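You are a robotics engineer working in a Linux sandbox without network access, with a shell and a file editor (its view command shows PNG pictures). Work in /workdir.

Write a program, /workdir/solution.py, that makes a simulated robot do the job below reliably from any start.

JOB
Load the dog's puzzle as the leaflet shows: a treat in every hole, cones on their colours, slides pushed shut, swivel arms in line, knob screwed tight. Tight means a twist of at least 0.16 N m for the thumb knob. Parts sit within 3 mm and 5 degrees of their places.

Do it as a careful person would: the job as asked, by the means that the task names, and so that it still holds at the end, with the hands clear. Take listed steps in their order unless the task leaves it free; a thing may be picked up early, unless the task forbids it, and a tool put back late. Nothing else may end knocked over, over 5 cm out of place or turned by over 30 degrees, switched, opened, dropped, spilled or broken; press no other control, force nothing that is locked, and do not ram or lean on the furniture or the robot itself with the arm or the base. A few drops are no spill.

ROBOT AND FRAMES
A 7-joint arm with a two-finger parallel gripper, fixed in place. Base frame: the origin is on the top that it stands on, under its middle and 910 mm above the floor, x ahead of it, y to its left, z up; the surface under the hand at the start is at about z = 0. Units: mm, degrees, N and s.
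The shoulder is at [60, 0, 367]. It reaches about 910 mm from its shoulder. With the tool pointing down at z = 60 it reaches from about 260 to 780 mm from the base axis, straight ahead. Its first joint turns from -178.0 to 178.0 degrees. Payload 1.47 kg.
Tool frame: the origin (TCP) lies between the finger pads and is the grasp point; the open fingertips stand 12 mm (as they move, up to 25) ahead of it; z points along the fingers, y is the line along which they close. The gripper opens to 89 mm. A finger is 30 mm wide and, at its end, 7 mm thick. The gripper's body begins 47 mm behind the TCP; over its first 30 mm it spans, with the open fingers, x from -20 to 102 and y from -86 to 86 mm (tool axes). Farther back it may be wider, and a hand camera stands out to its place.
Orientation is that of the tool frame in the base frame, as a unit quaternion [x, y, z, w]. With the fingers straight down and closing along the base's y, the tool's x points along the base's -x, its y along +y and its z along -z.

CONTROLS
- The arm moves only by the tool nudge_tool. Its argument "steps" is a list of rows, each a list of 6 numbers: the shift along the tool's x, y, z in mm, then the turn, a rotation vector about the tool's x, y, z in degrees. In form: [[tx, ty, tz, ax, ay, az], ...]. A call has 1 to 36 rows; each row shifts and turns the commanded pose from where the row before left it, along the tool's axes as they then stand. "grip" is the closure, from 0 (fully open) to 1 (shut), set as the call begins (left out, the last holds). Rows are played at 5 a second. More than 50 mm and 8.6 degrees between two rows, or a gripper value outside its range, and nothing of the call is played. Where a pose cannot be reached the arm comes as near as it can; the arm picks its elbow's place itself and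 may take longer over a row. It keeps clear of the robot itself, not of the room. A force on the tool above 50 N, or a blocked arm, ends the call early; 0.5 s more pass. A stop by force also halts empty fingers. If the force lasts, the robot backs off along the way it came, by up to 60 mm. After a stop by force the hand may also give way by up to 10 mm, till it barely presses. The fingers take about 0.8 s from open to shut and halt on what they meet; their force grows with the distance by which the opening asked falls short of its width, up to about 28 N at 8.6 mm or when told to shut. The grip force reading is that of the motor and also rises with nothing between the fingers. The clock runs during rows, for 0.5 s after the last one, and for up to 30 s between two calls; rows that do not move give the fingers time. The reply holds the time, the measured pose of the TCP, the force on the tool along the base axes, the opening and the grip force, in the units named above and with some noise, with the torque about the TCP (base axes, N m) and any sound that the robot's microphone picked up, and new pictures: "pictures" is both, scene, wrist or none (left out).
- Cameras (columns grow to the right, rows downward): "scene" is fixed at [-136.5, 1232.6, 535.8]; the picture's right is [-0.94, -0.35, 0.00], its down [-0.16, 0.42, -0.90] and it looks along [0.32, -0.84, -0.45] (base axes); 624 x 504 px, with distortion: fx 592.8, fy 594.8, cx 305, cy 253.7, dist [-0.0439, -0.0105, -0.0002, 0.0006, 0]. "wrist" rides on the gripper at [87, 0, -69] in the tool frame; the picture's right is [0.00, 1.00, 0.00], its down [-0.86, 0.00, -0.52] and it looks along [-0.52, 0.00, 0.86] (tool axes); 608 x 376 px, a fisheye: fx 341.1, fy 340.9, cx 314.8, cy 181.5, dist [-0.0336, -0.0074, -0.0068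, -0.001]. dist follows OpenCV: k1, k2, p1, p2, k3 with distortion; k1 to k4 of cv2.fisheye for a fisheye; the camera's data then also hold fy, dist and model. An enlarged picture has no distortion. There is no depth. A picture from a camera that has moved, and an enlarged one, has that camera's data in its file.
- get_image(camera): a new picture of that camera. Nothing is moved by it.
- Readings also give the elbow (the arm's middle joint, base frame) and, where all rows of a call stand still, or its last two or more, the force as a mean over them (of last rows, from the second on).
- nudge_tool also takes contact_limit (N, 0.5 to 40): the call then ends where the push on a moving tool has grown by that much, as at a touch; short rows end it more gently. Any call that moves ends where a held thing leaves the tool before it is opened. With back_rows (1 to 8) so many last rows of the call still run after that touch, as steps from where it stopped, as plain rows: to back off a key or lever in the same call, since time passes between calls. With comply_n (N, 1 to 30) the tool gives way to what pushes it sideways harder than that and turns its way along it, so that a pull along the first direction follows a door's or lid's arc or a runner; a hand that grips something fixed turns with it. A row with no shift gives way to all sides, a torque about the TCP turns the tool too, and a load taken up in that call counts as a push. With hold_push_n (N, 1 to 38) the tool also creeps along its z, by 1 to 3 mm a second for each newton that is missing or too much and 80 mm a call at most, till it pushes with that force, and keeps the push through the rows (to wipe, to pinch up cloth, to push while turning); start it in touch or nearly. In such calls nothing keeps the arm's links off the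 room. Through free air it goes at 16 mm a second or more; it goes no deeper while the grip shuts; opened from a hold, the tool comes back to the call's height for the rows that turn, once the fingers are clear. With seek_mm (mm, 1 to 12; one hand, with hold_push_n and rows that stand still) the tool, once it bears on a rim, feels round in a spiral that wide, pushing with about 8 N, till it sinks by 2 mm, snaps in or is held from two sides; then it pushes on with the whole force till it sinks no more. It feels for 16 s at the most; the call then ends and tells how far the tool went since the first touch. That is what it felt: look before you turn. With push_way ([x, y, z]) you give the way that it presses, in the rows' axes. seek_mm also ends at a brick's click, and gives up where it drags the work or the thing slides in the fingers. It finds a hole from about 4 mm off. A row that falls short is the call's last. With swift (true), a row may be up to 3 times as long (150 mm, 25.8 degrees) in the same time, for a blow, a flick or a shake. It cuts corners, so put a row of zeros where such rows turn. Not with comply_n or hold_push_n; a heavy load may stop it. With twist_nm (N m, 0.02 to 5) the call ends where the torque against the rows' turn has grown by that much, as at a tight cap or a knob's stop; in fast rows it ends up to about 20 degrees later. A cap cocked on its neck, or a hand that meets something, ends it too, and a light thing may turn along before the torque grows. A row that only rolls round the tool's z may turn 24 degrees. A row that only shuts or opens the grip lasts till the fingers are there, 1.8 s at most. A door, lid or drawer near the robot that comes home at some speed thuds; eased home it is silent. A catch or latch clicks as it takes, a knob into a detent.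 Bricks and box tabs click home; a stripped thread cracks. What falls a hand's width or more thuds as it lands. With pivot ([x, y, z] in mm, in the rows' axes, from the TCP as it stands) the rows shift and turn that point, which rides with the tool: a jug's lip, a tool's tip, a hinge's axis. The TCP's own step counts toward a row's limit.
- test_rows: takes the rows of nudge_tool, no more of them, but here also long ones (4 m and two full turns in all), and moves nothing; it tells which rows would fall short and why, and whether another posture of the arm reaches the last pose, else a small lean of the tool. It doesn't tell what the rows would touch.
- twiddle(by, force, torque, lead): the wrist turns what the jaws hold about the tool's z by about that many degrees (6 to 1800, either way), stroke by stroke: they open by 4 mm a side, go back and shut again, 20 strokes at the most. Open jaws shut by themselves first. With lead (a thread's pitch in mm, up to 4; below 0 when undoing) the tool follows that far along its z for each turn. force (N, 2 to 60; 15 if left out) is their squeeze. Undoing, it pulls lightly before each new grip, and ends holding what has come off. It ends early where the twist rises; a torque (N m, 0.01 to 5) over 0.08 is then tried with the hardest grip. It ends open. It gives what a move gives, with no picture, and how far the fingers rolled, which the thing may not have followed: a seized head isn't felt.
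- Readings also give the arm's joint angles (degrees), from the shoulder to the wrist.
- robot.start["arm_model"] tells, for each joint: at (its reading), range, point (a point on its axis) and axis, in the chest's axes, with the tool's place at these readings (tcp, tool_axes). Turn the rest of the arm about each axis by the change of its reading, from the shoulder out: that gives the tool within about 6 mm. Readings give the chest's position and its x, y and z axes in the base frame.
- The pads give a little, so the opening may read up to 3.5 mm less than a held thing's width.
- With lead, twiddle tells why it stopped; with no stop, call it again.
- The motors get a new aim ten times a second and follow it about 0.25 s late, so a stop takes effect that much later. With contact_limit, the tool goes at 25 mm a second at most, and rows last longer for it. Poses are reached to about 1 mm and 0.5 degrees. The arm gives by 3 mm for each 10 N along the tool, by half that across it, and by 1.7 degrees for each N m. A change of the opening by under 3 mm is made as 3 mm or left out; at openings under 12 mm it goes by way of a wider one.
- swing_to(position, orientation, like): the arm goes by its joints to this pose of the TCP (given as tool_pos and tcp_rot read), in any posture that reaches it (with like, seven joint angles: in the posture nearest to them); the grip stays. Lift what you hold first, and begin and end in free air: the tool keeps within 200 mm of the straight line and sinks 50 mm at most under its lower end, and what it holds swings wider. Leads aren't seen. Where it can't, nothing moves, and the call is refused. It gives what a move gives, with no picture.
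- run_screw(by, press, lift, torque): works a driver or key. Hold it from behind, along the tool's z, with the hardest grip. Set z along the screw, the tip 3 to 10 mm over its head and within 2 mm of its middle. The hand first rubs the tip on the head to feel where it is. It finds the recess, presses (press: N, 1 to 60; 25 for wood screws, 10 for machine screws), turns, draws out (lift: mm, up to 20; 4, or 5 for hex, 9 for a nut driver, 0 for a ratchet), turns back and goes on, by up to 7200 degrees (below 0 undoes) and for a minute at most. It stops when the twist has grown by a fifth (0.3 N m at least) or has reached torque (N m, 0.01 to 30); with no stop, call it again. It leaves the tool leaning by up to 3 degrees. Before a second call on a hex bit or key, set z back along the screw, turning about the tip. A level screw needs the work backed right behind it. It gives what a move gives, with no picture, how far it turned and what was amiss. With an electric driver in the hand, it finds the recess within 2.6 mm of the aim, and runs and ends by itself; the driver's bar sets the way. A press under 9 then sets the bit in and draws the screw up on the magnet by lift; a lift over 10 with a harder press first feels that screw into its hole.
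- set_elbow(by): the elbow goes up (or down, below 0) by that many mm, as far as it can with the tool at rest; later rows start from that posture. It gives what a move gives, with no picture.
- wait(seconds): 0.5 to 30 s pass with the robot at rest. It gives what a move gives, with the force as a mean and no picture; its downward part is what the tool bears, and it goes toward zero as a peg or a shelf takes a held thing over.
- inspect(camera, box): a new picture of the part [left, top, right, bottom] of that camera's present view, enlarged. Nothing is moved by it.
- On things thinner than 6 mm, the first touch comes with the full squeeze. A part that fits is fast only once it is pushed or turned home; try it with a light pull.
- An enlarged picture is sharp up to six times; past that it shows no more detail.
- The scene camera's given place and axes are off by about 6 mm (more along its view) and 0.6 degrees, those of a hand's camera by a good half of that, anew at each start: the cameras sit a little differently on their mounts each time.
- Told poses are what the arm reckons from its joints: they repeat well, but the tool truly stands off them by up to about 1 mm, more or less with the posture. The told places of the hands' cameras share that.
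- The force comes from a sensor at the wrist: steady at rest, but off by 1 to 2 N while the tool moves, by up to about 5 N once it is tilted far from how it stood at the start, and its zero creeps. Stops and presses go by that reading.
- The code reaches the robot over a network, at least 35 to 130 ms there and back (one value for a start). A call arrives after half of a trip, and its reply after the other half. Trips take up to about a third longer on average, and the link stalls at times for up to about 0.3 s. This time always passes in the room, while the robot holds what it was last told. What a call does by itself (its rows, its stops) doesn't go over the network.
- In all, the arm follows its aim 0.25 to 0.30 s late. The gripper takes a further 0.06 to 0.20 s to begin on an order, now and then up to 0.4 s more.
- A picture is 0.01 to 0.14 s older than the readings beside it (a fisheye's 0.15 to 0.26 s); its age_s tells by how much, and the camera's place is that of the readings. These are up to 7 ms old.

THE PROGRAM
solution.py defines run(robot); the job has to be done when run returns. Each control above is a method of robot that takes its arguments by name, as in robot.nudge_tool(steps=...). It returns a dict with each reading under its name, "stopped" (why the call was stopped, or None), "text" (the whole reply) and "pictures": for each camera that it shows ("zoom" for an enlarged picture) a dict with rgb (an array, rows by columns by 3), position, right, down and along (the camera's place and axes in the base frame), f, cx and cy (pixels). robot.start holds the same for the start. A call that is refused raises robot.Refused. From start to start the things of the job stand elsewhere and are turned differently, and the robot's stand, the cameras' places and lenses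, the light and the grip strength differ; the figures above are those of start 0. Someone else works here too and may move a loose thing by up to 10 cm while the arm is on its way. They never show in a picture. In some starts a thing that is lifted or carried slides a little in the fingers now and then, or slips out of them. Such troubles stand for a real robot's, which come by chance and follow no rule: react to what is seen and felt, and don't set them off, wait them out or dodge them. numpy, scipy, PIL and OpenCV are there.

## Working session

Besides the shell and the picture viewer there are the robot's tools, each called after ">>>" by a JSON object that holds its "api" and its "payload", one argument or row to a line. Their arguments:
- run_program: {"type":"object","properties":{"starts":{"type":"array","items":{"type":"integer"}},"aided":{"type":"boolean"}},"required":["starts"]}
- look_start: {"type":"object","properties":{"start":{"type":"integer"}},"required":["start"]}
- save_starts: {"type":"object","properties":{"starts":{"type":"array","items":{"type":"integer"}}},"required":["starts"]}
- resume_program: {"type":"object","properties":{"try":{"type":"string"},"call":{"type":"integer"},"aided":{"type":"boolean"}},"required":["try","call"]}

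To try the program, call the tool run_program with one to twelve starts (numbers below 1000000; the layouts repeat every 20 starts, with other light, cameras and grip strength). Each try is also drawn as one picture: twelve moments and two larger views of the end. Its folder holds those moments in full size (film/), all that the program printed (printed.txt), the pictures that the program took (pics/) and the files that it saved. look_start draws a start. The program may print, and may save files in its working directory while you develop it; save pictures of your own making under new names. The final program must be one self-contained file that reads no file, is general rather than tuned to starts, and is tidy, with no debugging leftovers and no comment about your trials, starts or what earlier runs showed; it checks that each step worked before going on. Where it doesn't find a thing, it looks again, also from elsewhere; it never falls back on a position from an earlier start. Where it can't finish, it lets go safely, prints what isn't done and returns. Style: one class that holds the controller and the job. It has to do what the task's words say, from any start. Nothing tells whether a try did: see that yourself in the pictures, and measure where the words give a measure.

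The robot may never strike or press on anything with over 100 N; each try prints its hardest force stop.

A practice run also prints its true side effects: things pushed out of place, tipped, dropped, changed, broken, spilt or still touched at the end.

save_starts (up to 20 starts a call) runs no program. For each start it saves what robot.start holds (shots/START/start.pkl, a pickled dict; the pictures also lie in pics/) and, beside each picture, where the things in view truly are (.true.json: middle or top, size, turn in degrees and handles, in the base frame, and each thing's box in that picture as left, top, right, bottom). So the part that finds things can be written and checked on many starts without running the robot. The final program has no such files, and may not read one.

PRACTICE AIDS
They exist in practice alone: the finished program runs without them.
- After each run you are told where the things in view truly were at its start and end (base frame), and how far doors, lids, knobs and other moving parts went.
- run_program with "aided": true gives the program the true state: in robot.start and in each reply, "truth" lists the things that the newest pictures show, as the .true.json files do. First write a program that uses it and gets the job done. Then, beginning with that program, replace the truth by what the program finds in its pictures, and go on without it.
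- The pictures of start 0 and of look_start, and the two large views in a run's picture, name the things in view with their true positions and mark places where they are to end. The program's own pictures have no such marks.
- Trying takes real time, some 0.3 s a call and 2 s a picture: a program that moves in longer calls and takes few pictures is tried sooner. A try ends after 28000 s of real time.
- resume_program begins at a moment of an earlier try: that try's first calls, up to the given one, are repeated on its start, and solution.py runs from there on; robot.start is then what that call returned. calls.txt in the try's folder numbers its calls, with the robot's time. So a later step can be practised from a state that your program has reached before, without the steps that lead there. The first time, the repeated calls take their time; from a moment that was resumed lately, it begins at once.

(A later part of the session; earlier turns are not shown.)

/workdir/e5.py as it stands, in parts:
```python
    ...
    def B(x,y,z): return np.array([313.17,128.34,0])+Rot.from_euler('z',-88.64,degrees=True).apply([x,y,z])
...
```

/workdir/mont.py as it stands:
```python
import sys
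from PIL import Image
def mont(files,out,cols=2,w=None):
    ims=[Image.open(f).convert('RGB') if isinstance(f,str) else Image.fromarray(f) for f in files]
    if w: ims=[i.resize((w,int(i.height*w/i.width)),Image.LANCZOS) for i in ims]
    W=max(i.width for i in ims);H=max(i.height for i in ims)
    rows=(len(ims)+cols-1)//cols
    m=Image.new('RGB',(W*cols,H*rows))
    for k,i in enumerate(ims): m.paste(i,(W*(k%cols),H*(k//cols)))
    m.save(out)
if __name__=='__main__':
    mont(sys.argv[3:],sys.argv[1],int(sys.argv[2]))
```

```bash
cd /workdir; cut -c1-500 runs/002_start0/printed.txt | head -40; python -c "
import pickle,numpy as np
for i in range(20):
  s=pickle.load(open(f'shots/{i}/start.pkl','rb'));print(i,s['tool_pos'],np.round(s['tcp_rot'],2),s['joint angles'])
"
```

```text
dict_keys(['stopped', 'text', 't', 'tool_pos', 'tcp_rot', 'ft_force', 'wrist_torque', 'gripper_width', 'grasp_force', 'joint angles', 'elbow', 'chest position', 'chest axes', 'truth', 'pictures', 'arm_model'])
{'name': 'dog puzzle base', 'centre': [270.0, 185.0, 52.0], 'size': [300.0, 210.0, 104.0], 'yaw': -90.0, 'tilt': 0, 'foot_top_z': [0.0, 105.0]}
{'name': 'dog treat', 'centre': [25.0, 266.0, 8.0], 'size': [22.0, 22.0, 16.0], 'yaw': -26.0, 'tilt': 0, 'foot_top_z': [0.0, 16.0]}
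{'name': 'dog treat', 'centre': [231.0, 643.0, 18.0], 'size': [22.0, 22.0, 16.0], 'yaw': 162.0, 'tilt': 0, 'foot_top_z': [10.0, 26.0]}
{'name': 'dog treat', 'centre': [92.0, 607.0, 8.0], 'size': [22.0, 22.0, 16.0], 'yaw': -56.0, 'tilt': 0, 'foot_top_z': [0.0, 16.0]}
{'name': 'dog treat', 'centre': [109.0, 662.0, 8.0], 'size': [22.0, 22.0, 16.0], 'yaw': -176.0, 'tilt': 0, 'foot_top_z': [0.0, 16.0]}
{'name': 'dog treat', 'centre': [277.0, 397.0, 8.0], 'size': [22.0, 22.0, 16.0], 'yaw': 164.0, 'tilt': 0, 'foot_top_z': [0.0, 16.0]}
{'name': 'dog treat', 'centre': [409.0, 329.0, 8.0], 'size': [22.0, 22.0, 16.0], 'yaw': -109.0, 'tilt': 0, 'foot_top_z': [0.0, 16.0]}
{'name': 'dog treat', 'centre': [153.0, 694.0, 12.0], 'size': [22.0, 22.0, 16.0], 'yaw': -79.0, 'tilt': 36, 'foot_top_z': [-3.0, 26.0]}
{'name': 'dog treat', 'centre': [485.0, 536.0, 8.0], 'size': [22.0, 22.0, 16.0], 'yaw': 9.0, 'tilt': 0, 'foot_top_z': [0.0, 16.0]}
{'name': 'dog treat', 'centre': [369.0, 602.0, 18.0], 'size': [22.0, 22.0, 16.0], 'yaw': -19.0, 'tilt': 0, 'foot_top_z': [10.0, 26.0]}
{'name': 'dog treat', 'centre': [348.0, 410.0, 8.0], 'size': [22.0, 22.0, 16.0], 'yaw': -136.0, 'tilt': 0, 'foot_top_z': [0.0, 16.0]}
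{'name': 'red cone', 'centre': [234.0, 799.0, 25.0], 'size': [42.0, 42.0, 50.0], 'yaw': -126.0, 'tilt': 0, 'foot_top_z': [0.0, 50.0]}
{'name': 'yellow cone', 'centre': [433.0, 404.0, 25.0], 'size': [42.0, 42.0, 50.0], 'yaw': 125.0, 'tilt': 0, 'foot_top_z': [0.0, 50.0]}
{'name': 'green cone', 'centre': [96.0, 532.0, 25.0], 'size': [42.0, 42.0, 50.0], 'yaw': -102.0, 'tilt': 0, 'foot_top_z': [0.0, 50.0]}
{'name': 'blue cone', 'centre': [417.0, 534.0, 35.0], 'size': [42.0, 42.0, 50.0], 'yaw': -99.0, 'tilt': 0, 'foot_top_z': [10.0, 60.0]}
{'name': 'slide cover', 'centre': [280.0, -84.0, 24.0], 'size': [50.0, 46.0, 28.0], 'yaw': -82.0, 'tilt': 0, 'foot_top_z': [10.0, 38.0]}
{'position': array([-136.5, 1232.6,  535.8]), 'right': array([-0.935 , -0.3545,  0.    ]), 'down': array([-0.158 ,  0.4166, -0.8953]), 'along': array([ 0.3174, -0.8371, -0.4456]), 'f': 1439.8, 'cx': 732.4, 'cy': 389.6, 'age_s': 0.088} (503, 624, 3) 2.43 times; it has an f, cx and cy of its own
[461.47588 300.      223.52016] [[ 0.37378  0.       0.92746]
 [ 0.      -1.       0.     ]
 [ 0.92746  0.      -0.37378]]
t: 6.5
tool_pos: [461.3, 299.8, 223.3]
tcp_rot: [0.83, -0.002, 0.558, 0.001]
ft_force: [0.7, 0.2, -0.3]
wrist_torque: [-0.01, 0.01, -0.03]
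gripper_width: 88.7
grasp_force: 0.1
joint angles: [-15.6, 27.7, 70.8, 144.3, -120.8, 75.3, 142.7]
elbow: [218.9, 7.1, 617.8]
chest position: [0.0, -0.0, 367.0]
chest axes: [[1.0, 0.0, 0.0], [0.0, 1.0, 0.0], [0.0, 0.0, 1.0]]
0 [396.1, 357.8, 345.2] [-0.  1.  0.  0.] [39.9, 3.4, 7.0, 109.9, -0.5, 66.7, -132.9]
1 [358.6, 113.0, 356.8] [-0.  1. -0.  0.] [72.8, -43.0, -40.6, 139.0, -27.1, 77.9, -133.2]
2 [328.8, 252.1, 260.4] [0. 1. 0. 0.] [38.9, -14.4, 4.2, 143.5, 1.3, 50.8, -137.8]
3 [323.3, 370.8, 282.3] [0. 1. 0. 0.] [49.0, 0.0, 5.7, 124.6, 0.0, 55.3, -125.3]
4 [387.1, -283.0, 320.1] [0. 1. 0. 0.] [-46.0, -6.6, 5.0, 125.3, 0.6, 61.2, 138.6]
5 [525.5, 30.9, 313.6] [-0.  1. -0.  0.] [-79.0, 33.2, 95.3, 116.9, -35.5, 70.6, -149.6]
6 [296.8, 285.3, 302.6] [0. 1. 0. 0.] [42.1, -17.6, 7.7, 139.0, 2.7, 58.5, -131.9]
7 [360.0, 153.4, 305.9] [-0.  1.  0.  0.] [58.2, -28.3, -28.4, 144.1, -14.8, 62.1, -140.3]
8 [489.0, -214.2, 269.2] [0. 1. 0. 0.] [-24.0, 5.5, -2.6, 120.3, 0.3, 54.2, 153.3]
9 [461.2, -40.1, 329.9] [-0.  1. -0.  0.] [82.1, 60.7, -113.5, 125.0, 53.0, 90.3, 130.6]
10 [31.0, 477.3, 311.9] [0. 1. 0. 0.] [88.9, 2.6, 4.6, 116.5, -0.2, 61.0, -86.4]
11 [316.6, 266.8, 258.0] [0. 1. 0. 0.] [40.7, -13.8, 5.3, 143.4, 1.6, 50.4, -135.2]
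12 [432.1, 98.8, 319.6] [0. 1. 0. 0.] [89.9, -41.0, -62.8, 132.0, -37.5, 73.5, -133.6]
13 [460.9, 270.6, 272.3] [0. 1. 0. 0.] [11.7, 6.5, 23.0, 119.2, -3.1, 54.9, -143.7]
14 [364.3, 375.3, 334.1] [-0.  1.  0.  0.] [45.3, 2.3, 5.8, 113.1, -0.3, 64.6, -128.9]
15 [430.9, -2.1, 357.1] [ 0.  1. -0.  0.] [79.1, -51.5, -58.4, 128.9, -42.1, 85.8, -142.6]
16 [468.2, 254.5, 267.7] [-0.  1.  0. -0.] [9.6, 6.5, 22.9, 119.9, -2.9, 54.2, -146.0]
17 [238.0, 268.4, 310.0] [-0.  1. -0. -0.] [49.4, -28.3, 6.4, 146.2, 3.4, 62.1, -126.6]
18 [379.9, 175.0, 298.9] [0. 1. 0. 0.] [58.7, -21.0, -28.1, 140.2, -11.4, 59.0, -141.8]
19 [371.7, 123.4, 275.5] [-0.  1. -0.  0.] [66.3, -30.6, -42.1, 147.2, -23.6, 58.8, -138.9]
```

```bash
mkdir -p /workdir/src; cd /workdir/src; cat > a_head.py <<'E'
"""Loads the dog's puzzle as its leaflet shows, guided by the wrist camera.

The robot surveys the counter, calibrates its camera on the puzzle's base and then
fetches part after part: it measures the part, plans a grasp that suits both the
pick and the seat, measures the part again in the fingers, seats it by touch and
looks whether it sits. Lengths are in mm, angles in degrees, poses are 4x4 matrices.
"""
from types import SimpleNamespace as Record

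import cv2
import numpy as np
from scipy import ndimage
from scipy.spatial.transform import Rotation

X, Y, Z = np.eye(3)


def shift(x=0.0, y=0.0, z=0.0):
    """Translations; the arguments broadcast."""
    offset = np.stack(np.broadcast_arrays(x, y, z), -1)
    pose = np.zeros(offset.shape[:-1] + (4, 4)) + np.eye(4)
    pose[..., :3, 3] = offset
    return pose


def turn(axis, angle):
    """Rotations about a unit axis through the origin; the angle broadcasts."""
    cross = np.zeros((4, 4))
    cross[:3, :3] = np.cross(np.eye(3), axis)
    angle = np.radians(angle)[..., None, None]
    return np.eye(4) + np.sin(angle) * cross + (1 - np.cos(angle)) * (cross @ cross)


def step(vector):
    """The pose for a shift and a rotation vector, six numbers."""
    pose = shift(*vector[:3])
    pose[:3, :3] = Rotation.from_rotvec(vector[3:], degrees=True).as_matrix()
    return pose


def gap(start, end):
    """Shift and rotation vector from one pose to another, along the base axes."""
    spin = Rotation.from_matrix(end[..., :3, :3] @ start[..., :3, :3].swapaxes(-1, -2))
    return np.concatenate([end[..., :3, 3] - start[..., :3, 3], spin.as_rotvec(degrees=True)], -1)


def moved(pose, vector):
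    """The pose after a shift and a turn about its own origin, along the base axes."""
    return shift(*pose[:3, 3]) @ step(vector) @ shift(*-pose[:3, 3]) @ pose


def carry(pose, points):
    return points @ pose[..., :3, :3].swapaxes(-1, -2) + pose[..., None, :3, 3]


def norm(vectors):
    return np.linalg.norm(vectors, axis=-1)


def unit(vectors):
    return vectors / (norm(vectors)[..., None] + 1e-12)


def tilt(pose):
    """The angle between a pose's z axis and the vertical."""
    return np.degrees(np.arccos(np.clip(pose[..., 2, 2], -1, 1)))


def heading(vector):
    return np.degrees(np.arctan2(vector[..., 1], vector[..., 0]))


def dotted(starts, ends, left, right, sharp):
    """Points along edges, as rows: place, direction, both faces' normals, length, sharpness."""
    lengths = norm(ends - starts)
    counts = np.ceil(lengths / 4).astype(int)
    edge = np.repeat(np.arange(len(counts)), counts)
    along = np.concatenate([(np.arange(n) + 0.5) / n for n in counts])[:, None]
    run = (ends - starts)[edge]
    return np.c_[starts[edge] + along * run, unit(run), left[edge], right[edge],
                 lengths[edge] / counts[edge], sharp[edge]]


def solid(profile, core=(0, 0), at=(0, 0), sides=32):
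    """A convex body: a profile of (radius, height) swept round a rectangle of half sizes core."""
    radius, height = np.array(profile, float).T
    angle = (np.arange(sides) + 0.5) * 2 * np.pi / sides
    spoke = np.c_[np.cos(angle), np.sin(angle)]
    plan = at + np.sign(spoke) * core + radius[:, None, None] * spoke
    rings = np.dstack([plan, np.repeat(height[:, None], sides, 1)])
    out, up = np.r_[0, np.diff(height), 0][:, None], np.r_[-1, -np.diff(radius), 1][:, None]
    between = angle + np.pi / sides
    faces = unit(np.dstack([out * np.cos(between), out * np.sin(between), up + 0 * between]))
    starts = np.r_[rings, rings[:-1]].reshape(-1, 3)
    ends = np.r_[np.roll(rings, -1, 1), rings[1:]].reshape(-1, 3)
    left = np.r_[faces[:-1], np.roll(faces[1:-1], 1, 1)].reshape(-1, 3)
    right = np.r_[faces[1:], faces[1:-1]].reshape(-1, 3)
    normals = np.unique(faces.reshape(-1, 3).round(9), axis=0)
    corners = rings.reshape(-1, 3)
    return Record(corners=corners, normals=normals, offsets=(corners @ normals.T).max(0),
                  edges=dotted(starts, ends, left, right, (left * right).sum(1) < 0.75))


def block(x0, x1, y0, y1, z0, z1):
    return solid([(0, z0), (0, z1)], (abs(x1 - x0) / 2, abs(y1 - y0) / 2),
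                 ((x0 + x1) / 2, (y0 + y1) / 2), 4)


def circle(radius, x, y, z, facing=1):
    """The edge points of a hole's rim or a painted circle on a level face."""
    angle = np.linspace(0, 2 * np.pi, 33)
    ring = np.c_[x + radius * np.cos(angle), y + radius * np.sin(angle), z + 0 * angle]
    normal = np.tile(facing * Z, (32, 1))
    return dotted(ring[:-1], ring[1:], normal, normal, np.ones(32))


def shape(solids, marks=(), **traits):
    corners = np.vstack([body.corners for body in solids])
    return Record(solids=solids, corners=corners, middle=(corners.min(0) + corners.max(0)) / 2,
                  edges=np.vstack([body.edges for body in solids] + list(marks)), **traits)


# The puzzle, in the frame of its base: x along the long side, y away from the channel.
DECK, CHANNEL_Y, CHANNEL_FLOOR, POST_Y, POST_TOP = 34.0, -66.0, 26.0, 40.0, 104.5
RINGS = {'blue': (110, 5), 'green': (110, 70), 'yellow': (-110, 70), 'red': (-110, 5)}
BASE = shape(
    [solid([(8, 0), (8, DECK)], (142, 97)),
     solid([(4, DECK), (4, POST_TOP - 1.2), (2.8, POST_TOP)], at=(0, POST_Y), sides=16)]
    + [block(45 * i, 112 * i, CHANNEL_Y + 18 * j, CHANNEL_Y + 34 * j, DECK, DECK + 3)
       for i in (-1, 1) for j in (-1, 1)],
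    [circle(28, x, y, DECK) for x, y in RINGS.values()])

# Each part stands on z = 0. width: between the pads; side: the heights where pads can bear;
# tips: heights for the fingertips, best first; rests: the tilts in which it may be found;
# rights: the tilt from which it falls back on its foot; count: how many there are.
CONE = dict(solids=[solid([(21, 0), (21, 28), (15.5, 38), (4.75, 48), (0.2, 50)])],
            marks=[circle(18.5, 0, 0, 0, -1)], round=True, width=42, side=(0, 28),
            tips=(14, 17, 20, 22), rests=(0, 18, 90, 122), rights=15, count=1)
PARTS = {
    'arm': shape([solid([(6, 0), (6, 23)], (54, 17))],
                 [circle(4.35, 0, 0, 23), circle(14.8, -36, 0, 23), circle(14.8, 36, 0, 23)],
                 colour='white', round=False, width=46, side=(0, 23), tips=(9, 12, 15),
                 rests=(0,), rights=0, count=2),
    'lid': shape([solid([(6, 0), (6, 12)], (54, 17))], [circle(4.4, 0, 0, 12)],
                 colour='brown', round=False, width=46, side=(0, 12), tips=(2.5, 4, 6),
                 rests=(0,), rights=0, count=1),
    'slide': shape([solid([(2, 0), (2, 7)], (23, 21)), solid([(8, 7), (8, 26), (6, 28)])],
                   colour='brown', round=False, width=16, side=(7, 26), tips=(13, 16, 19),
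                   rests=(0,), rights=0, count=2),
    'treat': shape([solid([(9, 0), (11, 2), (11, 14), (9, 16)], sides=24)], [circle(5, 0, 0, 16)],
                   colour='brown', round=True, width=22, side=(2, 14), tips=(8, 6, 9.5, 4),
                   rests=(0, 38, 90), rights=30, count=10),
    'knob': shape([solid([(7, 0), (7, 8)]), solid([(14.8, 8), (14.8, 20.3), (11.6, 23.4)])],
                  colour='black', round=True, width=29.5, side=(8, 20.3), tips=(8, 10, 12),
                  rests=(0, 60, 90, 180), rights=8, count=1),
    **{colour: shape(colour=colour, **CONE) for colour in RINGS},
}

# Ranges of log(red/green), log(green/blue) and log(brightness/the counter's brightness).
COLOURS = {
    'red': ((0.95, 9), (-9, 0.45), (-0.2, 9)),
    'yellow': ((-0.1, 0.45), (0.85, 9), (0.2, 9)),
    'green': ((-9, -0.35), (0.2, 9), (-0.8, 9)),
    'blue': ((-9, -0.42), (-9, -0.4), (-0.6, 9)),
    'brown': ((0.36, 0.95), (0.33, 0.95), (-9, 9)),
    'white': ((-0.15, 0.15), (-0.15, 0.25), (0.55, 9)),
    'black': ((-0.2, 0.17), (-0.22, 0.2), (-9, 0.15)),
    'mat': ((-0.42, -0.06), (-0.4, 0.02), (-0.1, 1.4)),
    'counter': ((0.2, 0.95), (-0.1, 0.7), (-0.9, 0.6)),
    'pale': ((-0.09, 0.24), (-0.12, 0.7), (0.4, 9)),
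}

# The robot's own stand and its hand behind the fingers (tool frame).
STAND = [block(-140, 135, -110, 216, 0, 100), solid([(107, 0), (107, 60)]),
         solid([(65, 100), (65, 430)], at=(60, 0)), solid([(45, 100), (45, 900)], at=(-110, 170))]
PALM = [block(-20, 20, -52, 52, -77, -47), block(-37, 37, -50, 50, -150, -77),
        block(74, 110, -14, 14, -98, -62), block(37, 74, -6, 6, -135, -85),
        block(-62, -37, -16, 16, -135, -95), block(-40, 40, -56, 56, -190, -150)]
FULL_OPENING = 88.7
FLIP = np.diag([1.0, -1.0, -1.0, 1.0])
MAP_CORNER, MAP_SIZE = np.array([-450.0, -900.0]), (1380, 1800)
E
cat > b_see.py <<'E'

    # ---------------------------------------------------------------- pictures

    def eye(self, view):
        """The camera's pose for a picture, with the calibration applied."""
        return view.tool @ self.hand_eye @ view.mount

    def project(self, view, points):
        eye = self.eye(view)
        local = (points - eye[:3, 3]) @ eye[:3, :3]
        if view.fisheye is None:
            scale = 1 / np.maximum(local[..., 2], 1e-3)
        else:
            off_axis = np.hypot(local[..., 0], local[..., 1]) + 1e-9
            angle = np.arctan2(off_axis, local[..., 2])
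            scale = angle * np.polyval(view.fisheye, np.minimum(angle, 1.15) ** 2) / off_axis
        return (view.centre + view.focal * scale[..., None] * local[..., :2]).astype(np.float32)

    def record(self, picture):
        """Keeps a picture together with the state of the hand that took it."""
        camera = shift(*picture['position'])
        camera[:3, :3] = np.c_[picture['right'], picture['down'], picture['along']]
        camera[:3, :3] = Rotation.from_matrix(camera[:3, :3]).as_matrix()
        fisheye = picture.get('model') == 'fisheye'
        tool = self.tool()
        hand = [(tool, body) for body in self.fingers(self.state['gripper_width'])]
        if self.held:
            hand += [(tool @ self.held.offset, body) for body in PARTS[self.held.kind].solids]
        return Record(rgb=picture['rgb'], tool=tool, mount=np.linalg.inv(tool) @ camera,
                      hand=hand, blurs={}, centre=np.array([picture['cx'], picture['cy']]),
                      focal=np.array([picture['f'], picture.get('fy', picture['f'])]),
                      fisheye=np.r_[picture['dist'][3::-1], 1] if fisheye else None)

    def photo(self):
        return self.record(self.robot.get_image(camera='wrist')['pictures']['wrist'])

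    def close_up(self, points, margin):
        """An enlarged picture of the given points, or the whole view if they are outside it."""
        self.lens.tool = self.tool()
        pixels = self.project(self.lens, points)
        pad = margin * self.lens.focal[0] / norm(points.mean(0) - self.eye(self.lens)[:3, 3])
        middle = (pixels.min(0) + pixels.max(0)) / 2
        half = max(np.ptp(pixels, axis=0).max() / 2 + pad, 45)
        low = np.maximum(middle - half, 0)
        high = np.minimum(middle + half, self.lens.rgb.shape[1::-1])
        if min(high - low) < 40:
            return self.photo()
        box = [int(edge) for edge in (*low, *high)]
        return self.record(self.robot.inspect(camera='wrist', box=box)['pictures']['zoom'])

    def silhouette(self, view, bodies, grow=0):
        """The pixels that placed convex bodies cover."""
        mask = np.zeros(view.rgb.shape[:2], np.uint8)
        eye = self.eye(view)
        for pose, body in bodies:
            points = carry(pose, body.edges[:, :3])
            points = points[unit(points - eye[:3, 3]) @ eye[:3, 2] > 0.2]
            if len(points) > 2:
                hull = cv2.convexHull(self.project(view, points).round().astype(np.int32))
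                cv2.fillConvexPoly(mask, hull, 1)
        return cv2.dilate(mask, self.disc(grow)) > 0

    @staticmethod
    def disc(radius):
        return cv2.getStructuringElement(cv2.MORPH_ELLIPSE, (2 * radius + 1, 2 * radius + 1))

    def colours(self, view):
        """Masks of the colour classes in a wide picture, and of the pixels that are usable."""
        if not hasattr(view, 'masks'):
            level = np.log(cv2.GaussianBlur(view.rgb.astype(np.float32), (0, 0), 0.8) + 4)
            red, green, blue = np.moveaxis(level, 2, 0)
            bright = level.max(2)
            wood = (red - green > 0.25) & (red - green < 0.8) & (bright > 3.2) & (bright < 4.8)
            usual = np.median(bright[wood]) if wood.mean() > 0.02 else 4.1
            traits = red - green, green - blue, bright - usual
            view.masks = {name: np.all([(low < trait) & (trait < high) for trait, (low, high)
                                        in zip(traits, ranges)], 0)
                          for name, ranges in COLOURS.items()}
            weight = view.masks['counter'].astype(np.float32)
            around = ((cv2.GaussianBlur(weight * red, (0, 0), 25) + 0.02 * usual)
                      / (cv2.GaussianBlur(weight, (0, 0), 25) + 0.02))
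            view.masks['brown'] &= red > around + 0.25
            robot = view.hand + [(np.eye(4), body) for body in STAND]
            view.usable = ~self.silhouette(view, robot, 7) & (view.rgb.max(2) > 0)
        return view.masks

    # ---------------------------------------------------------------- fitting models

    @staticmethod
    def hidden(points, eye, bodies):
        """Which points lie behind one of the placed convex bodies."""
        behind = np.zeros(len(points), bool)
        for pose, body in bodies:
            normals = body.normals @ pose[:3, :3].T
            depth = body.offsets - 0.3 - (points - pose[:3, 3]) @ normals.T
            rate = (eye - points) @ normals.T + 1e-9
            enter = np.where(rate < 0, depth / rate, 0).max(1)
            behind |= np.maximum(enter, 0) < np.where(rate > 0, depth / rate, 1).min(1)
        return behind

    def outline(self, model, pose, view, cover):
        """The model's edge points that a picture shows, as rows in the model's frame."""
        eye = self.eye(view)[:3, 3]
        edges = model.edges
        toward = carry(np.linalg.inv(pose), eye[None]) - edges[:, :3]
        left, right = (toward * edges[:, 6:9]).sum(1) > 0, (toward * edges[:, 9:12]).sum(1) > 0
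        edges = edges[(left != right) | (left & (edges[:, 13] > 0))]
        points = carry(pose, edges[:, :3])
        pixels = self.project(view, points)
        inside = ((pixels > 4) & (pixels < np.array(view.rgb.shape[1::-1]) - 5)).all(1)
        own = [(pose, body) for body in model.solids] if len(model.solids) > 1 else []
        return edges[inside][~self.hidden(points[inside], eye, own + view.hand + list(cover))]

    def find_edges(self, view, pose, edges, reach):
        """Seeks a colour step across each edge point, within reach mm."""
        points = carry(pose, edges[:, :3])
        sight = points - self.eye(view)[:3, 3]
        across = np.cross(unit(sight), edges[:, 3:6] @ pose[:3, :3].T)
        length = edges[:, 12] * norm(across)
        across = unit(across)
        pixel = norm(sight).mean() / view.focal[0]
        stride = max(reach / 7, 0.4 * pixel, 0.08)
        blur = max(0, int(round(2 * np.log2(stride / pixel))) + 1)
        if blur not in view.blurs:
            view.blurs[blur] = cv2.GaussianBlur(np.sqrt(view.rgb.astype(np.float32) + 2), (0, 0),
                                                0.7 * 2 ** (blur / 2))
        ticks = np.arange(-9, 10) * stride
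        pixels = self.project(view, points[:, None] + ticks[:, None] * across[:, None])
        profile = cv2.remap(view.blurs[blur], pixels, None, cv2.INTER_LINEAR,
                            borderMode=cv2.BORDER_REPLICATE)
        change = norm(profile[:, 2:] - profile[:, :-2])
        summit = (change[:, 1:-1] >= change[:, :-2]) & (change[:, 1:-1] > change[:, 2:])
        merit = summit * np.sqrt(change[:, 1:-1]) * np.exp(-(np.arange(-7, 8) / 6.5) ** 2)
        row, best = np.arange(len(points)), merit.argmax(1)
        before, peak, after = change[row, best], change[row, best + 1], change[row, best + 2]
        fraction = 0.5 * (before - after) / np.minimum(before - 2 * peak + after, -1e-6)
        offset = ticks[best + 2] + stride * np.clip(fraction, -0.5, 0.5)
        trust = summit[row, best] * np.clip((peak - 0.08) / 0.2, 0, 1)
        return Record(points=points, sight=sight, across=across, offset=offset, trust=trust,
                      length=length, stride=stride, pixel=pixel)

    def fit(self, model, pose, views, reaches=(5, 3, 2, 1.2, 0.8), slack=(9,) * 6, cover=(),
            axes=np.eye(3), calibrate=False):
        """Moves a model until its edges lie on those in the pictures.

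        slack is how far the pose may stray, in shifts along and turns about the given axes.
        Returns the pose and the share of the model's visible edges that were found.
        """
        start, score = pose, 0.0
        basis = np.kron(np.eye(2), axes)
        stiffness = np.diag(np.r_[np.zeros(6), [1 / 64] * 3, [1] * 3] if calibrate
                            else np.r_[np.zeros(6), [1e9] * 6])
        stiffness[:6, :6] = basis @ np.diag(1 / np.square(slack)) @ basis.T
        for reach in reaches:
            seen = [(view, self.outline(model, pose, view, cover)) for view in views]
            found = [(view, self.find_edges(view, pose, edges, reach))
                     for view, edges in seen if len(edges) > 5]
            if not found:
                return pose, 0.0
            slopes = []
            for view, hit in found:
                lever = np.radians(np.cross(hit.points - pose[:3, 3], hit.across))
                swivel = np.radians(np.cross(hit.points - view.tool[:3, 3], hit.across))
                slopes.append(np.c_[hit.across, lever, -hit.across @ view.tool[:3, :3],
                                    -swivel @ view.tool[:3, :3]])
            slopes = np.vstack(slopes)
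            offset, trust, length, stride, pixel = (
                np.concatenate([getattr(hit, name) + 0 * hit.offset for _, hit in found])
                for name in ('offset', 'trust', 'length', 'stride', 'pixel'))
            strayed = np.r_[gap(start, pose), gap(np.eye(4), self.hand_eye) * calibrate]
            change = np.zeros(12)
            for loose in (6, 3, 2, 1.5):
                miss = (offset - slopes @ change) / (loose * stride)
                weight = trust * length / 4 / (1 + miss ** 2) ** 2 / (0.04 + 4 * stride ** 2)
                change = np.linalg.solve((slopes.T * weight) @ slopes + stiffness,
                                         (slopes.T * weight) @ offset - stiffness @ strayed)
            pose = moved(pose, change[:6])
            if calibrate:
                self.hand_eye = step(change[6:]) @ self.hand_eye
            close = np.abs(offset - slopes @ change) < 0.35 + 0.45 * pixel
            score = (length * trust * close).sum() / length.sum()
        return pose, score

    # ---------------------------------------------------------------- maps from above

    @staticmethod
    def grid(pitch, z=0.0):
        """The points of a map of the workspace, rows along x and columns along y."""
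        x, y = (corner + np.arange(0, size, pitch) for corner, size in zip(MAP_CORNER, MAP_SIZE))
        return np.stack(np.broadcast_arrays(x[:, None], y, z), -1)

    def from_above(self, views, layers, z, pitch=2):
        """Blends picture masks on a level plane, trusting steep views most.

        layers(view) gives the masks and the pixels that count. Returns the maps and their weight.
        """
        points = self.grid(pitch, z)
        total, weight = 0, np.zeros(points.shape[:2], np.float32)
        for view in views:
            masks, valid = layers(view)
            eye = self.eye(view)[:3, 3]
            span = (eye[:2, None] + np.array([-1.2, 1.2]) * eye[2] - MAP_CORNER[:, None]) / pitch
            window = tuple(slice(max(int(low), 0), max(int(high), 1)) for low, high in span)
            pixels = self.project(view, points[window])
            layer = np.zeros(weight.shape + (len(masks) + 1,), np.float32)
            for index, mask in enumerate([*masks, True]):
                layer[window + (index,)] = cv2.remap((mask & valid).astype(np.float32), pixels,
                                                     None, cv2.INTER_LINEAR)
            layer[window] *= unit(eye - points[window])[..., 2:] ** 8
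            total, weight = total + layer[..., :-1], weight + layer[..., -1]
        return np.moveaxis(total, 2, 0) / (weight + 0.004), weight

    def find_base(self, views):
        """Finds the base by its four coloured rings and fits its edges; None if it isn't seen."""
        def layers(view):
            return [self.colours(view)[name] for name in RINGS], view.usable

        maps, _ = self.from_above(views, layers, DECK, 3)
        radius = 3 * np.hypot(*np.mgrid[-14:15, -14:15])
        band = np.exp(-((radius - 25) / 5) ** 2)
        kernel = band / band.sum() - 0.7 * (radius > 36) / (radius > 36).sum()
        rings = [np.sqrt(np.clip(cv2.filter2D(layer, -1, kernel), 0, 0.3)) for layer in maps]
        best = 1.0, None
        for yaw in range(0, 360, 3):
            places = carry(turn(Z, yaw), np.array([(x, y, 0) for x, y in RINGS.values()])) / 3
            votes = sum(np.roll(ring, -place[:2].round().astype(int), (0, 1))
                        for ring, place in zip(rings, places))
            if votes.max() > best[0]:
                cell = np.unravel_index(votes.argmax(), votes.shape)
                best = votes.max(), shift(*MAP_CORNER + 3 * np.array(cell)) @ turn(Z, yaw)
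        return best[1]
E
cd ..; cat > off.py <<'E'
import numpy as np,pickle,glob,json,cv2,time
from mont import mont
np.set_printoptions(precision=2,suppress=True,linewidth=200)
def survey(i): return pickle.load(open(glob.glob(f'/workdir/runs/00[56]_start{i}/shots.pkl')[0],'rb'))
def truth(i): return json.load(open(f'/workdir/shots/{i%20}/pics/000_scene.true.json'))['things']
def load(c,S):
    from scipy.spatial.transform import Rotation
    V=[]
    for s in S:
        c.state={'tool_pos':s['tool'][0],'tcp_rot':Rotation.from_matrix(s['tool'][1]).as_quat(),'gripper_width':s['w']};V.append(c.record(s))
    return V
def draw(c,v,model,pose,cover=(),k=1,col=(0,255,0),im=None):
    if im is None: im=cv2.resize((255*(v.rgb/255.)**.6).astype(np.uint8),None,fx=k,fy=k,interpolation=cv2.INTER_CUBIC)
    e=c.outline(model,pose,v,cover)
    for u in (c.project(v,e[:,:3]@pose[:3,:3].T+pose[:3,3])+.5)*k-.5: cv2.circle(im,(int(u[0]*8),int(u[1]*8)),8,col,-1,cv2.LINE_AA,3)
    return im
E
cat > t1.py <<'E'
from off import *
exec(open('src/a_head.py').read()+'''
class C:
    def __init__(self): self.hand_eye=np.eye(4);self.held=None
    def tool(self):
        pose = shift(*self.state['tool_pos'])
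        pose[:3, :3] = Rotation.from_quat(self.state['tcp_rot']).as_matrix()
        return pose
    @staticmethod
    def fingertip(opening):
        return np.sqrt(57.4 ** 2 - (opening - 17) ** 2 / 4) - 32.2
    def fingers(self, opening):
        tip, half = self.fingertip(opening), opening / 2
        return [body for side in (-1, 1) for body in (
            block(-15, 15, side * half, side * (half + 7), tip - 39, tip),
            block(-9, 9, side * (half + 7), side * (half + 14), tip - 39, tip - 11),
            block(-15, 15, side * (half + 1), side * (half + 18), tip - 52, tip - 39),
            block(-15, 15, side * (half - 8), side * (half + 42), tip - 100, tip - 52))]
'''+open('src/b_see.py').read())
if __name__=='__main__':
  for i in range(20):
    c=C();V=load(c,survey(i));t=time.time();B=c.find_base(V);t1=time.time()-t;T=truth(i)[0]
    W=[v for v in V if norm(c.eye(v)[:2,3]-B[:2,3])<420]
    B0=B;B,s=c.fit(BASE,B,W,(14,10,8,6,4,3,2,2,1,1),slack=(20,20,.5,.1,.1,9),calibrate=True)
    print(i,T['centre'][:2],T['yaw'],B0[:2,3],B[:3,3],heading(B[:,0]).round(1),round(s,2),gap(np.eye(4),c.hand_eye),len(W),round(t1,1),round(time.time()-t,1))
E
python t1.py
```

```text
Traceback (most recent call last):
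  File "/workdir/t1.py", line 23, in <module>
    W=[v for v in V if norm(c.eye(v)[:2,3]-B[:2,3])<420]
                                           ~^^^^^^
TypeError: 'NoneType' object is not subscriptable
```

```bash
cd /workdir; cat > t2.py <<'E'
from t1 import *
import sys
PAL={'counter':(70,40,40),'mat':(70,110,130),'pale':(200,170,170),'white':(255,255,255),'brown':(255,128,0),'black':(255,0,255),'red':(255,0,0),'yellow':(255,255,0),'green':(0,255,0),'blue':(0,0,255)}
ims=[]
for i,k in eval(sys.argv[1]):
    c=C();v=load(c,survey(i))[k];m=c.colours(v);o=np.zeros_like(v.rgb)
    for n,col in PAL.items(): o[m[n]]=col
    o[~v.usable]=(0,90,0);ims+=[v.rgb,o]
mont(ims,'pics/a.png',4,480)
E
python t2.py "[(0,4),(0,6),(1,2),(9,6),(13,4),(15,6),(8,8),(17,2),(19,7),(7,7)]"
```

```text
(no output)
```

View /workdir/pics/a.png

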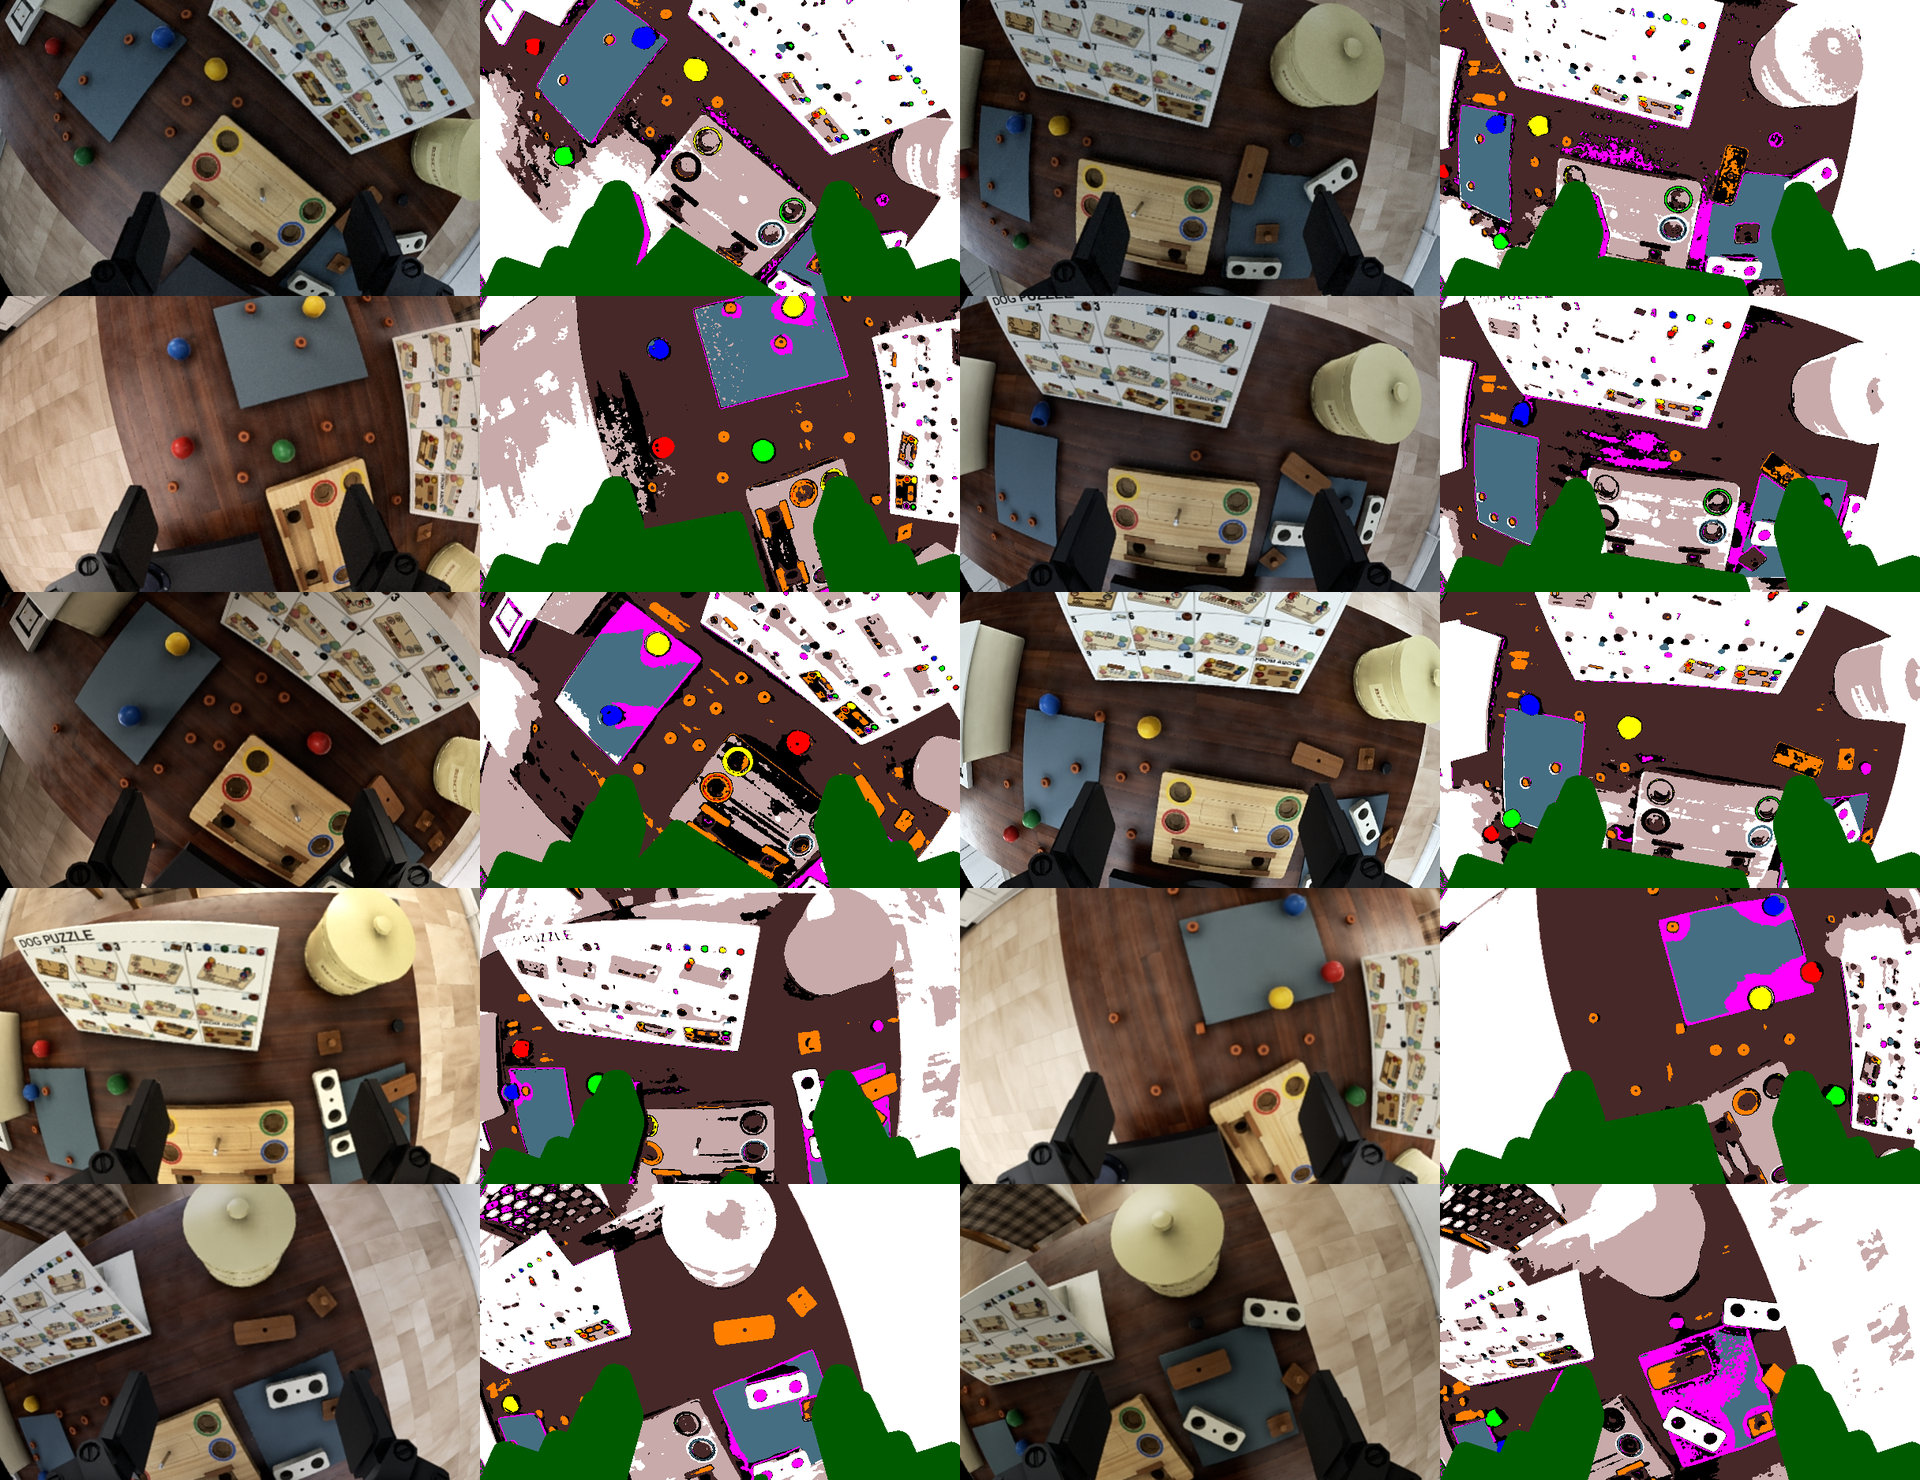

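```bash
cd /workdir; python - <<'E'
import re
s=open('src/a_head.py').read()
a=s.index("# Ranges of log(red/green)");b=s.index("# The robot's own stand")
s=s[:a]+s[b:]
s=s.replace("[circle(28, x, y, DECK) for x, y in RINGS.values()])","[circle(28, x, y, DECK) for x, y in RINGS.values()], round=False)\nBASE_TINT = np.array([1.42, 1.0, 0.42])  # of its wood, in linear light")
open('src/a_head.py','w').write(s)
s=open('src/b_see.py').read()
a=s.index("    def colours(self, view):");b=s.index("    # ---------------------------------------------------------------- fitting")
s=s[:a]+'''    def colours(self, view):
        """How much each pixel of a wide picture looks like each material, from 0 to 1.

        Red minus blue in linear light is the main cue, since glare leaves it unchanged.
        """
        if view.masks is None:
            light = (cv2.GaussianBlur(view.rgb.astype(np.float32), (0, 0), 0.8) / 255) ** 2.2
            red, green, blue = np.moveaxis(light * self.balance + 2e-4, 2, 0)
            hue = (green - blue) / np.maximum(red - blue, 1e-4)
            reddish = (hue > 0) & (hue < 0.42) & (red > 1.35 * green)
            plain = reddish & (red < 0.2) & (red > 0.008)
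            if plain.mean() > 0.08:
                self.counter_warmth = np.median((red - blue)[plain])
            warmth, bright = (red - blue) / self.counter_warmth, green / self.counter_warmth
            grey = (red < 1.3 * green) & (green < 1.3 * red) & (green < 1.7 * blue)
            view.masks = {
                'red': (red > 6.5 * green) & (hue < 0.08) & (warmth > 1.5),
                'yellow': (green > 6 * blue) & (hue > 0.4) & (red > green) & (warmth > 3),
                'green': (green > 2.1 * red) & (green > 1.5 * blue),
                'blue': (blue > 2.2 * green) & (green > 1.8 * red),
                'brown': (reddish & (hue > 0.08)) * np.clip((warmth - 1.4) / 1.2, 0, 1),
                'white': grey & (bright > 4.5),
                'black': (abs(warmth) < 0.4) & (bright < 1.1) & (red < 1.6 * green),
                'wood': (hue > 0.38) & (hue < 0.72) & (red > 2.1 * blue) & (warmth > 3),
                'mat': (green > 1.15 * red) & (blue > green) & (blue < 2 * green) & (warmth < -0.4),
                'counter': reddish & (warmth < 2.5),
            }
            robot = view.hand + [(np.eye(4), body) for body in STAND]
            view.usable = ~self.silhouette(view, robot, 8) & (view.rgb.max(2) > 0)
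        return view.masks

'''+s[b:]
s=s.replace("hand=hand, blurs={}, centre=","hand=hand, blurs={}, masks=None,\n                      centre=")
s=s.replace("cv2.remap((mask & valid).astype(np.float32)","cv2.remap((mask * valid).astype(np.float32)")
a=s.index("    def find_base(self, views):")
s=s[:a]+'''    def footprint(self, model, pose, size, corner, pitch, grow=0):
        """The cells of a map that lie under a placed model, widened by grow mm."""
        cells = (carry(pose, model.corners)[:, :2] - corner) / pitch
        mask = np.zeros(size, np.uint8)
        cv2.fillConvexPoly(mask, cv2.convexHull((8 * cells[:, ::-1]).astype(np.int32)), 1, shift=3)
        return cv2.dilate(mask, self.disc(int(round(grow / pitch)))) > 0

    def matches(self, layer, model, pitch, least):
        """Yields the level poses where a map shows the model's footprint, best first."""
        half = int((norm(model.corners[:, :2]).max() + 12) / pitch)
        patch = (2 * half + 1,) * 2, -half * pitch, pitch
        yaws = [0] if model.round else range(0, 180, 10)
        rows, columns = np.nonzero(layer > 0.3)
        if len(rows) == 0:
            return
        window = np.s_[rows.min():rows.max() + 1, columns.min():columns.max() + 1]
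        best, best_yaw = np.zeros(layer.shape, np.float32), np.zeros(layer.shape)
        for yaw in yaws:
            inner, near, far = (self.footprint(model, turn(Z, yaw), *patch, grow)
                                for grow in (0, 3, 10))
            kernel = inner / inner.sum() - 0.9 * (far & ~near) / (far & ~near).sum()
            response = cv2.filter2D(layer[window], -1, kernel, borderType=cv2.BORDER_CONSTANT)
            best_yaw[window][response > best[window]] = yaw
            best[window] = np.maximum(best[window], response)
        while best.max() > least:
            cell = np.unravel_index(best.argmax(), best.shape)
            pose = shift(*MAP_CORNER + pitch * np.array(cell)) @ turn(Z, best_yaw[cell])
            yield pose, best[cell]
            best[self.footprint(model, pose, best.shape, MAP_CORNER, pitch, 8)] = 0

    def sample(self, views, points):
        """The median colour, in linear light, that pictures show at some points."""
        colours = []
        for view in views:
            pixels = self.project(view, points)[None]
            usable = cv2.remap(view.usable.astype(np.uint8), pixels, None, cv2.INTER_NEAREST)
            colours.append(cv2.remap(view.rgb, pixels, None, cv2.INTER_LINEAR)[usable > 0])
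        return (np.median(np.vstack(colours + [np.full((1, 3), 128)]), 0) / 255) ** 2.2

    def spot_base(self, views):
        """The rough pose of the base in wide pictures, or None."""
        (wood,), _ = self.from_above(
            views, lambda view: ([self.colours(view)['wood']], view.usable), DECK, 4)
        for pose, _ in self.matches(wood, BASE, 4, 0.3):
            def redness(side):
                rings = [circle(25, side * 110, y, DECK)[:, :3] for y in (-70, -5, 5, 70)]
                red, green, _ = self.sample(views, carry(pose, np.vstack(rings)))
                return red / green
            return pose @ turn(Z, 0 if redness(-1) > redness(1) else 180)
        return None
'''
open('src/b_see.py','w').write(s)
s=open('t1.py').read()
s=s.replace("self.held=None","self.held=None;self.balance=np.ones(3,np.float32);self.counter_warmth=.03").replace('find_base','spot_base')
open('t1.py','w').write(s)
E
python t1.py
```

```text
0 [270.0, 185.0] -90.0 [274. 180.] [270.84 183.8    2.  ] -90.1 0.75 [ 5.55  1.23 -5.43  0.61  0.22  0.57] 7 0.4 0.7
1 [284.0, 131.0] -86.0 [286. 132.] [282.01 129.6    1.98] -86.6 0.62 [ 2.56  5.93 -4.49 -0.03  0.22  0.72] 6 0.6 0.8
2 [246.0, 91.0] -94.0 [250.  96.] [243.56  91.76   0.36] -93.6 0.64 [-3.62 -0.8  -5.04 -0.04  0.61 -0.49] 6 0.5 0.7
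3 [220.0, 235.0] -90.0 [218. 236.] [219.91 234.91   2.38] -90.2 0.7 [ 0.6   2.92 -2.64 -0.2   0.3  -0.05] 7 0.6 0.8
4 [261.0, -136.0] -138.0 [ 262. -132.] [ 259.93 -136.31    0.51] -137.7 0.73 [-6.62  0.81  3.88  0.27  0.02 -0.72] 4 0.5 0.7
5 [270.0, 185.0] -90.0 [270. 184.] [269.23 182.85   1.34] -90.4 0.71 [ 0.16  5.3  -5.99 -0.3   0.47  0.49] 7 0.4 0.7
6 [313.0, 128.0] -89.0 [310. 128.] [318.23 114.22   0.69] -91.0 0.64 [-10.03  22.05   8.68  -1.08   0.25   2.25] 6 0.5 0.8
7 [278.0, 145.0] -80.0 [278. 148.] [279.12 139.44   0.13] -81.3 0.63 [-9.65 10.36 -0.28 -1.17  0.91  1.73] 7 0.4 0.8
8 [236.0, -116.0] -136.0 [ 234. -116.] [ 231.3  -123.12    0.18] -138.9 0.75 [-1.72  9.21 -2.7  -1.42  0.39  1.37] 4 0.5 0.7
9 [266.0, 98.0] -87.0 [262. 100.] [261.88 101.09   0.32] -86.0 0.65 [-7.72 -4.54 -3.48  0.47  1.11 -0.74] 6 0.4 0.6
10 [254.0, 220.0] -91.0 [250. 220.] [253.47 218.75   2.22] -91.4 0.59 [-1.82  1.11  0.27 -0.63  0.39  0.36] 7 0.4 0.8
11 [260.0, 79.0] -92.0 [262. 140.] [260.07 140.1   -0.04] -91.0 0.36 [-0.7   1.61  3.75  0.79 -0.3  -0.71] 6 0.4 0.8
12 [312.0, -42.0] -140.0 [314. -36.] [310.66 -51.85   0.17] -141.5 0.72 [-4.44 17.    1.95 -0.39  0.14  1.18] 5 0.5 0.8
13 [275.0, 102.0] -87.0 [274. 104.] [270.77 106.26   0.42] -86.4 0.66 [-4.91 -5.93  5.83  0.63  0.47 -1.  ] 6 0.6 0.8
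14 [292.0, 180.0] -88.0 [290. 180.] [291.91 177.26   3.13] -87.9 0.74 [-0.45  2.89 -6.05 -0.3   0.39  0.27] 7 0.5 0.8
15 [264.0, -8.0] -90.0 [266.   4.] [261.8   -5.6    0.31] -88.7 0.76 [-5.76 -3.13 -2.41  0.77  0.67 -1.23] 5 0.4 0.7
16 [256.0, 133.0] -93.0 [262. 108.] [267.66  95.66   0.25] -92.5 0.34 [-5.84 19.59 -1.71 -0.93  0.97  1.77] 6 0.5 0.8
17 [261.0, 110.0] -77.0 [262. 116.] [260.73 104.26   0.03] -79.2 0.61 [-7.93 13.73 -0.49 -1.18  0.97  1.73] 6 0.5 0.8
18 [245.0, 19.0] -92.0 [258.  80.] [260.25  75.46   0.  ] -91.1 0.29 [13.61  1.93 -2.88 -0.35 -0.61 -0.26] 6 0.4 0.7
19 [252.0, 91.0] -85.0 [262. 144.] [261.69 140.68  -0.02] -91.3 0.24 [-6.64  3.14 -4.17 -0.54  0.84  0.14] 7 0.4 0.7
```

```bash
cd /workdir; cat > t3.py <<'E'
from t1 import *
ims=[]
for i in (11,16,18,19,0,13):
    c=C();V=load(c,survey(i))
    (w,),wt=c.from_above(V,lambda v:([c.colours(v)['wood']],v.usable),DECK,4)
    ims.append((np.dstack([w,w*(wt>0),(wt<.004)*.5])*255).astype(np.uint8)[60:300,130:370][::-1,::-1])
mont(ims,'pics/a.png',3,480)
E
python t3.py
```

```text
(no output)
```

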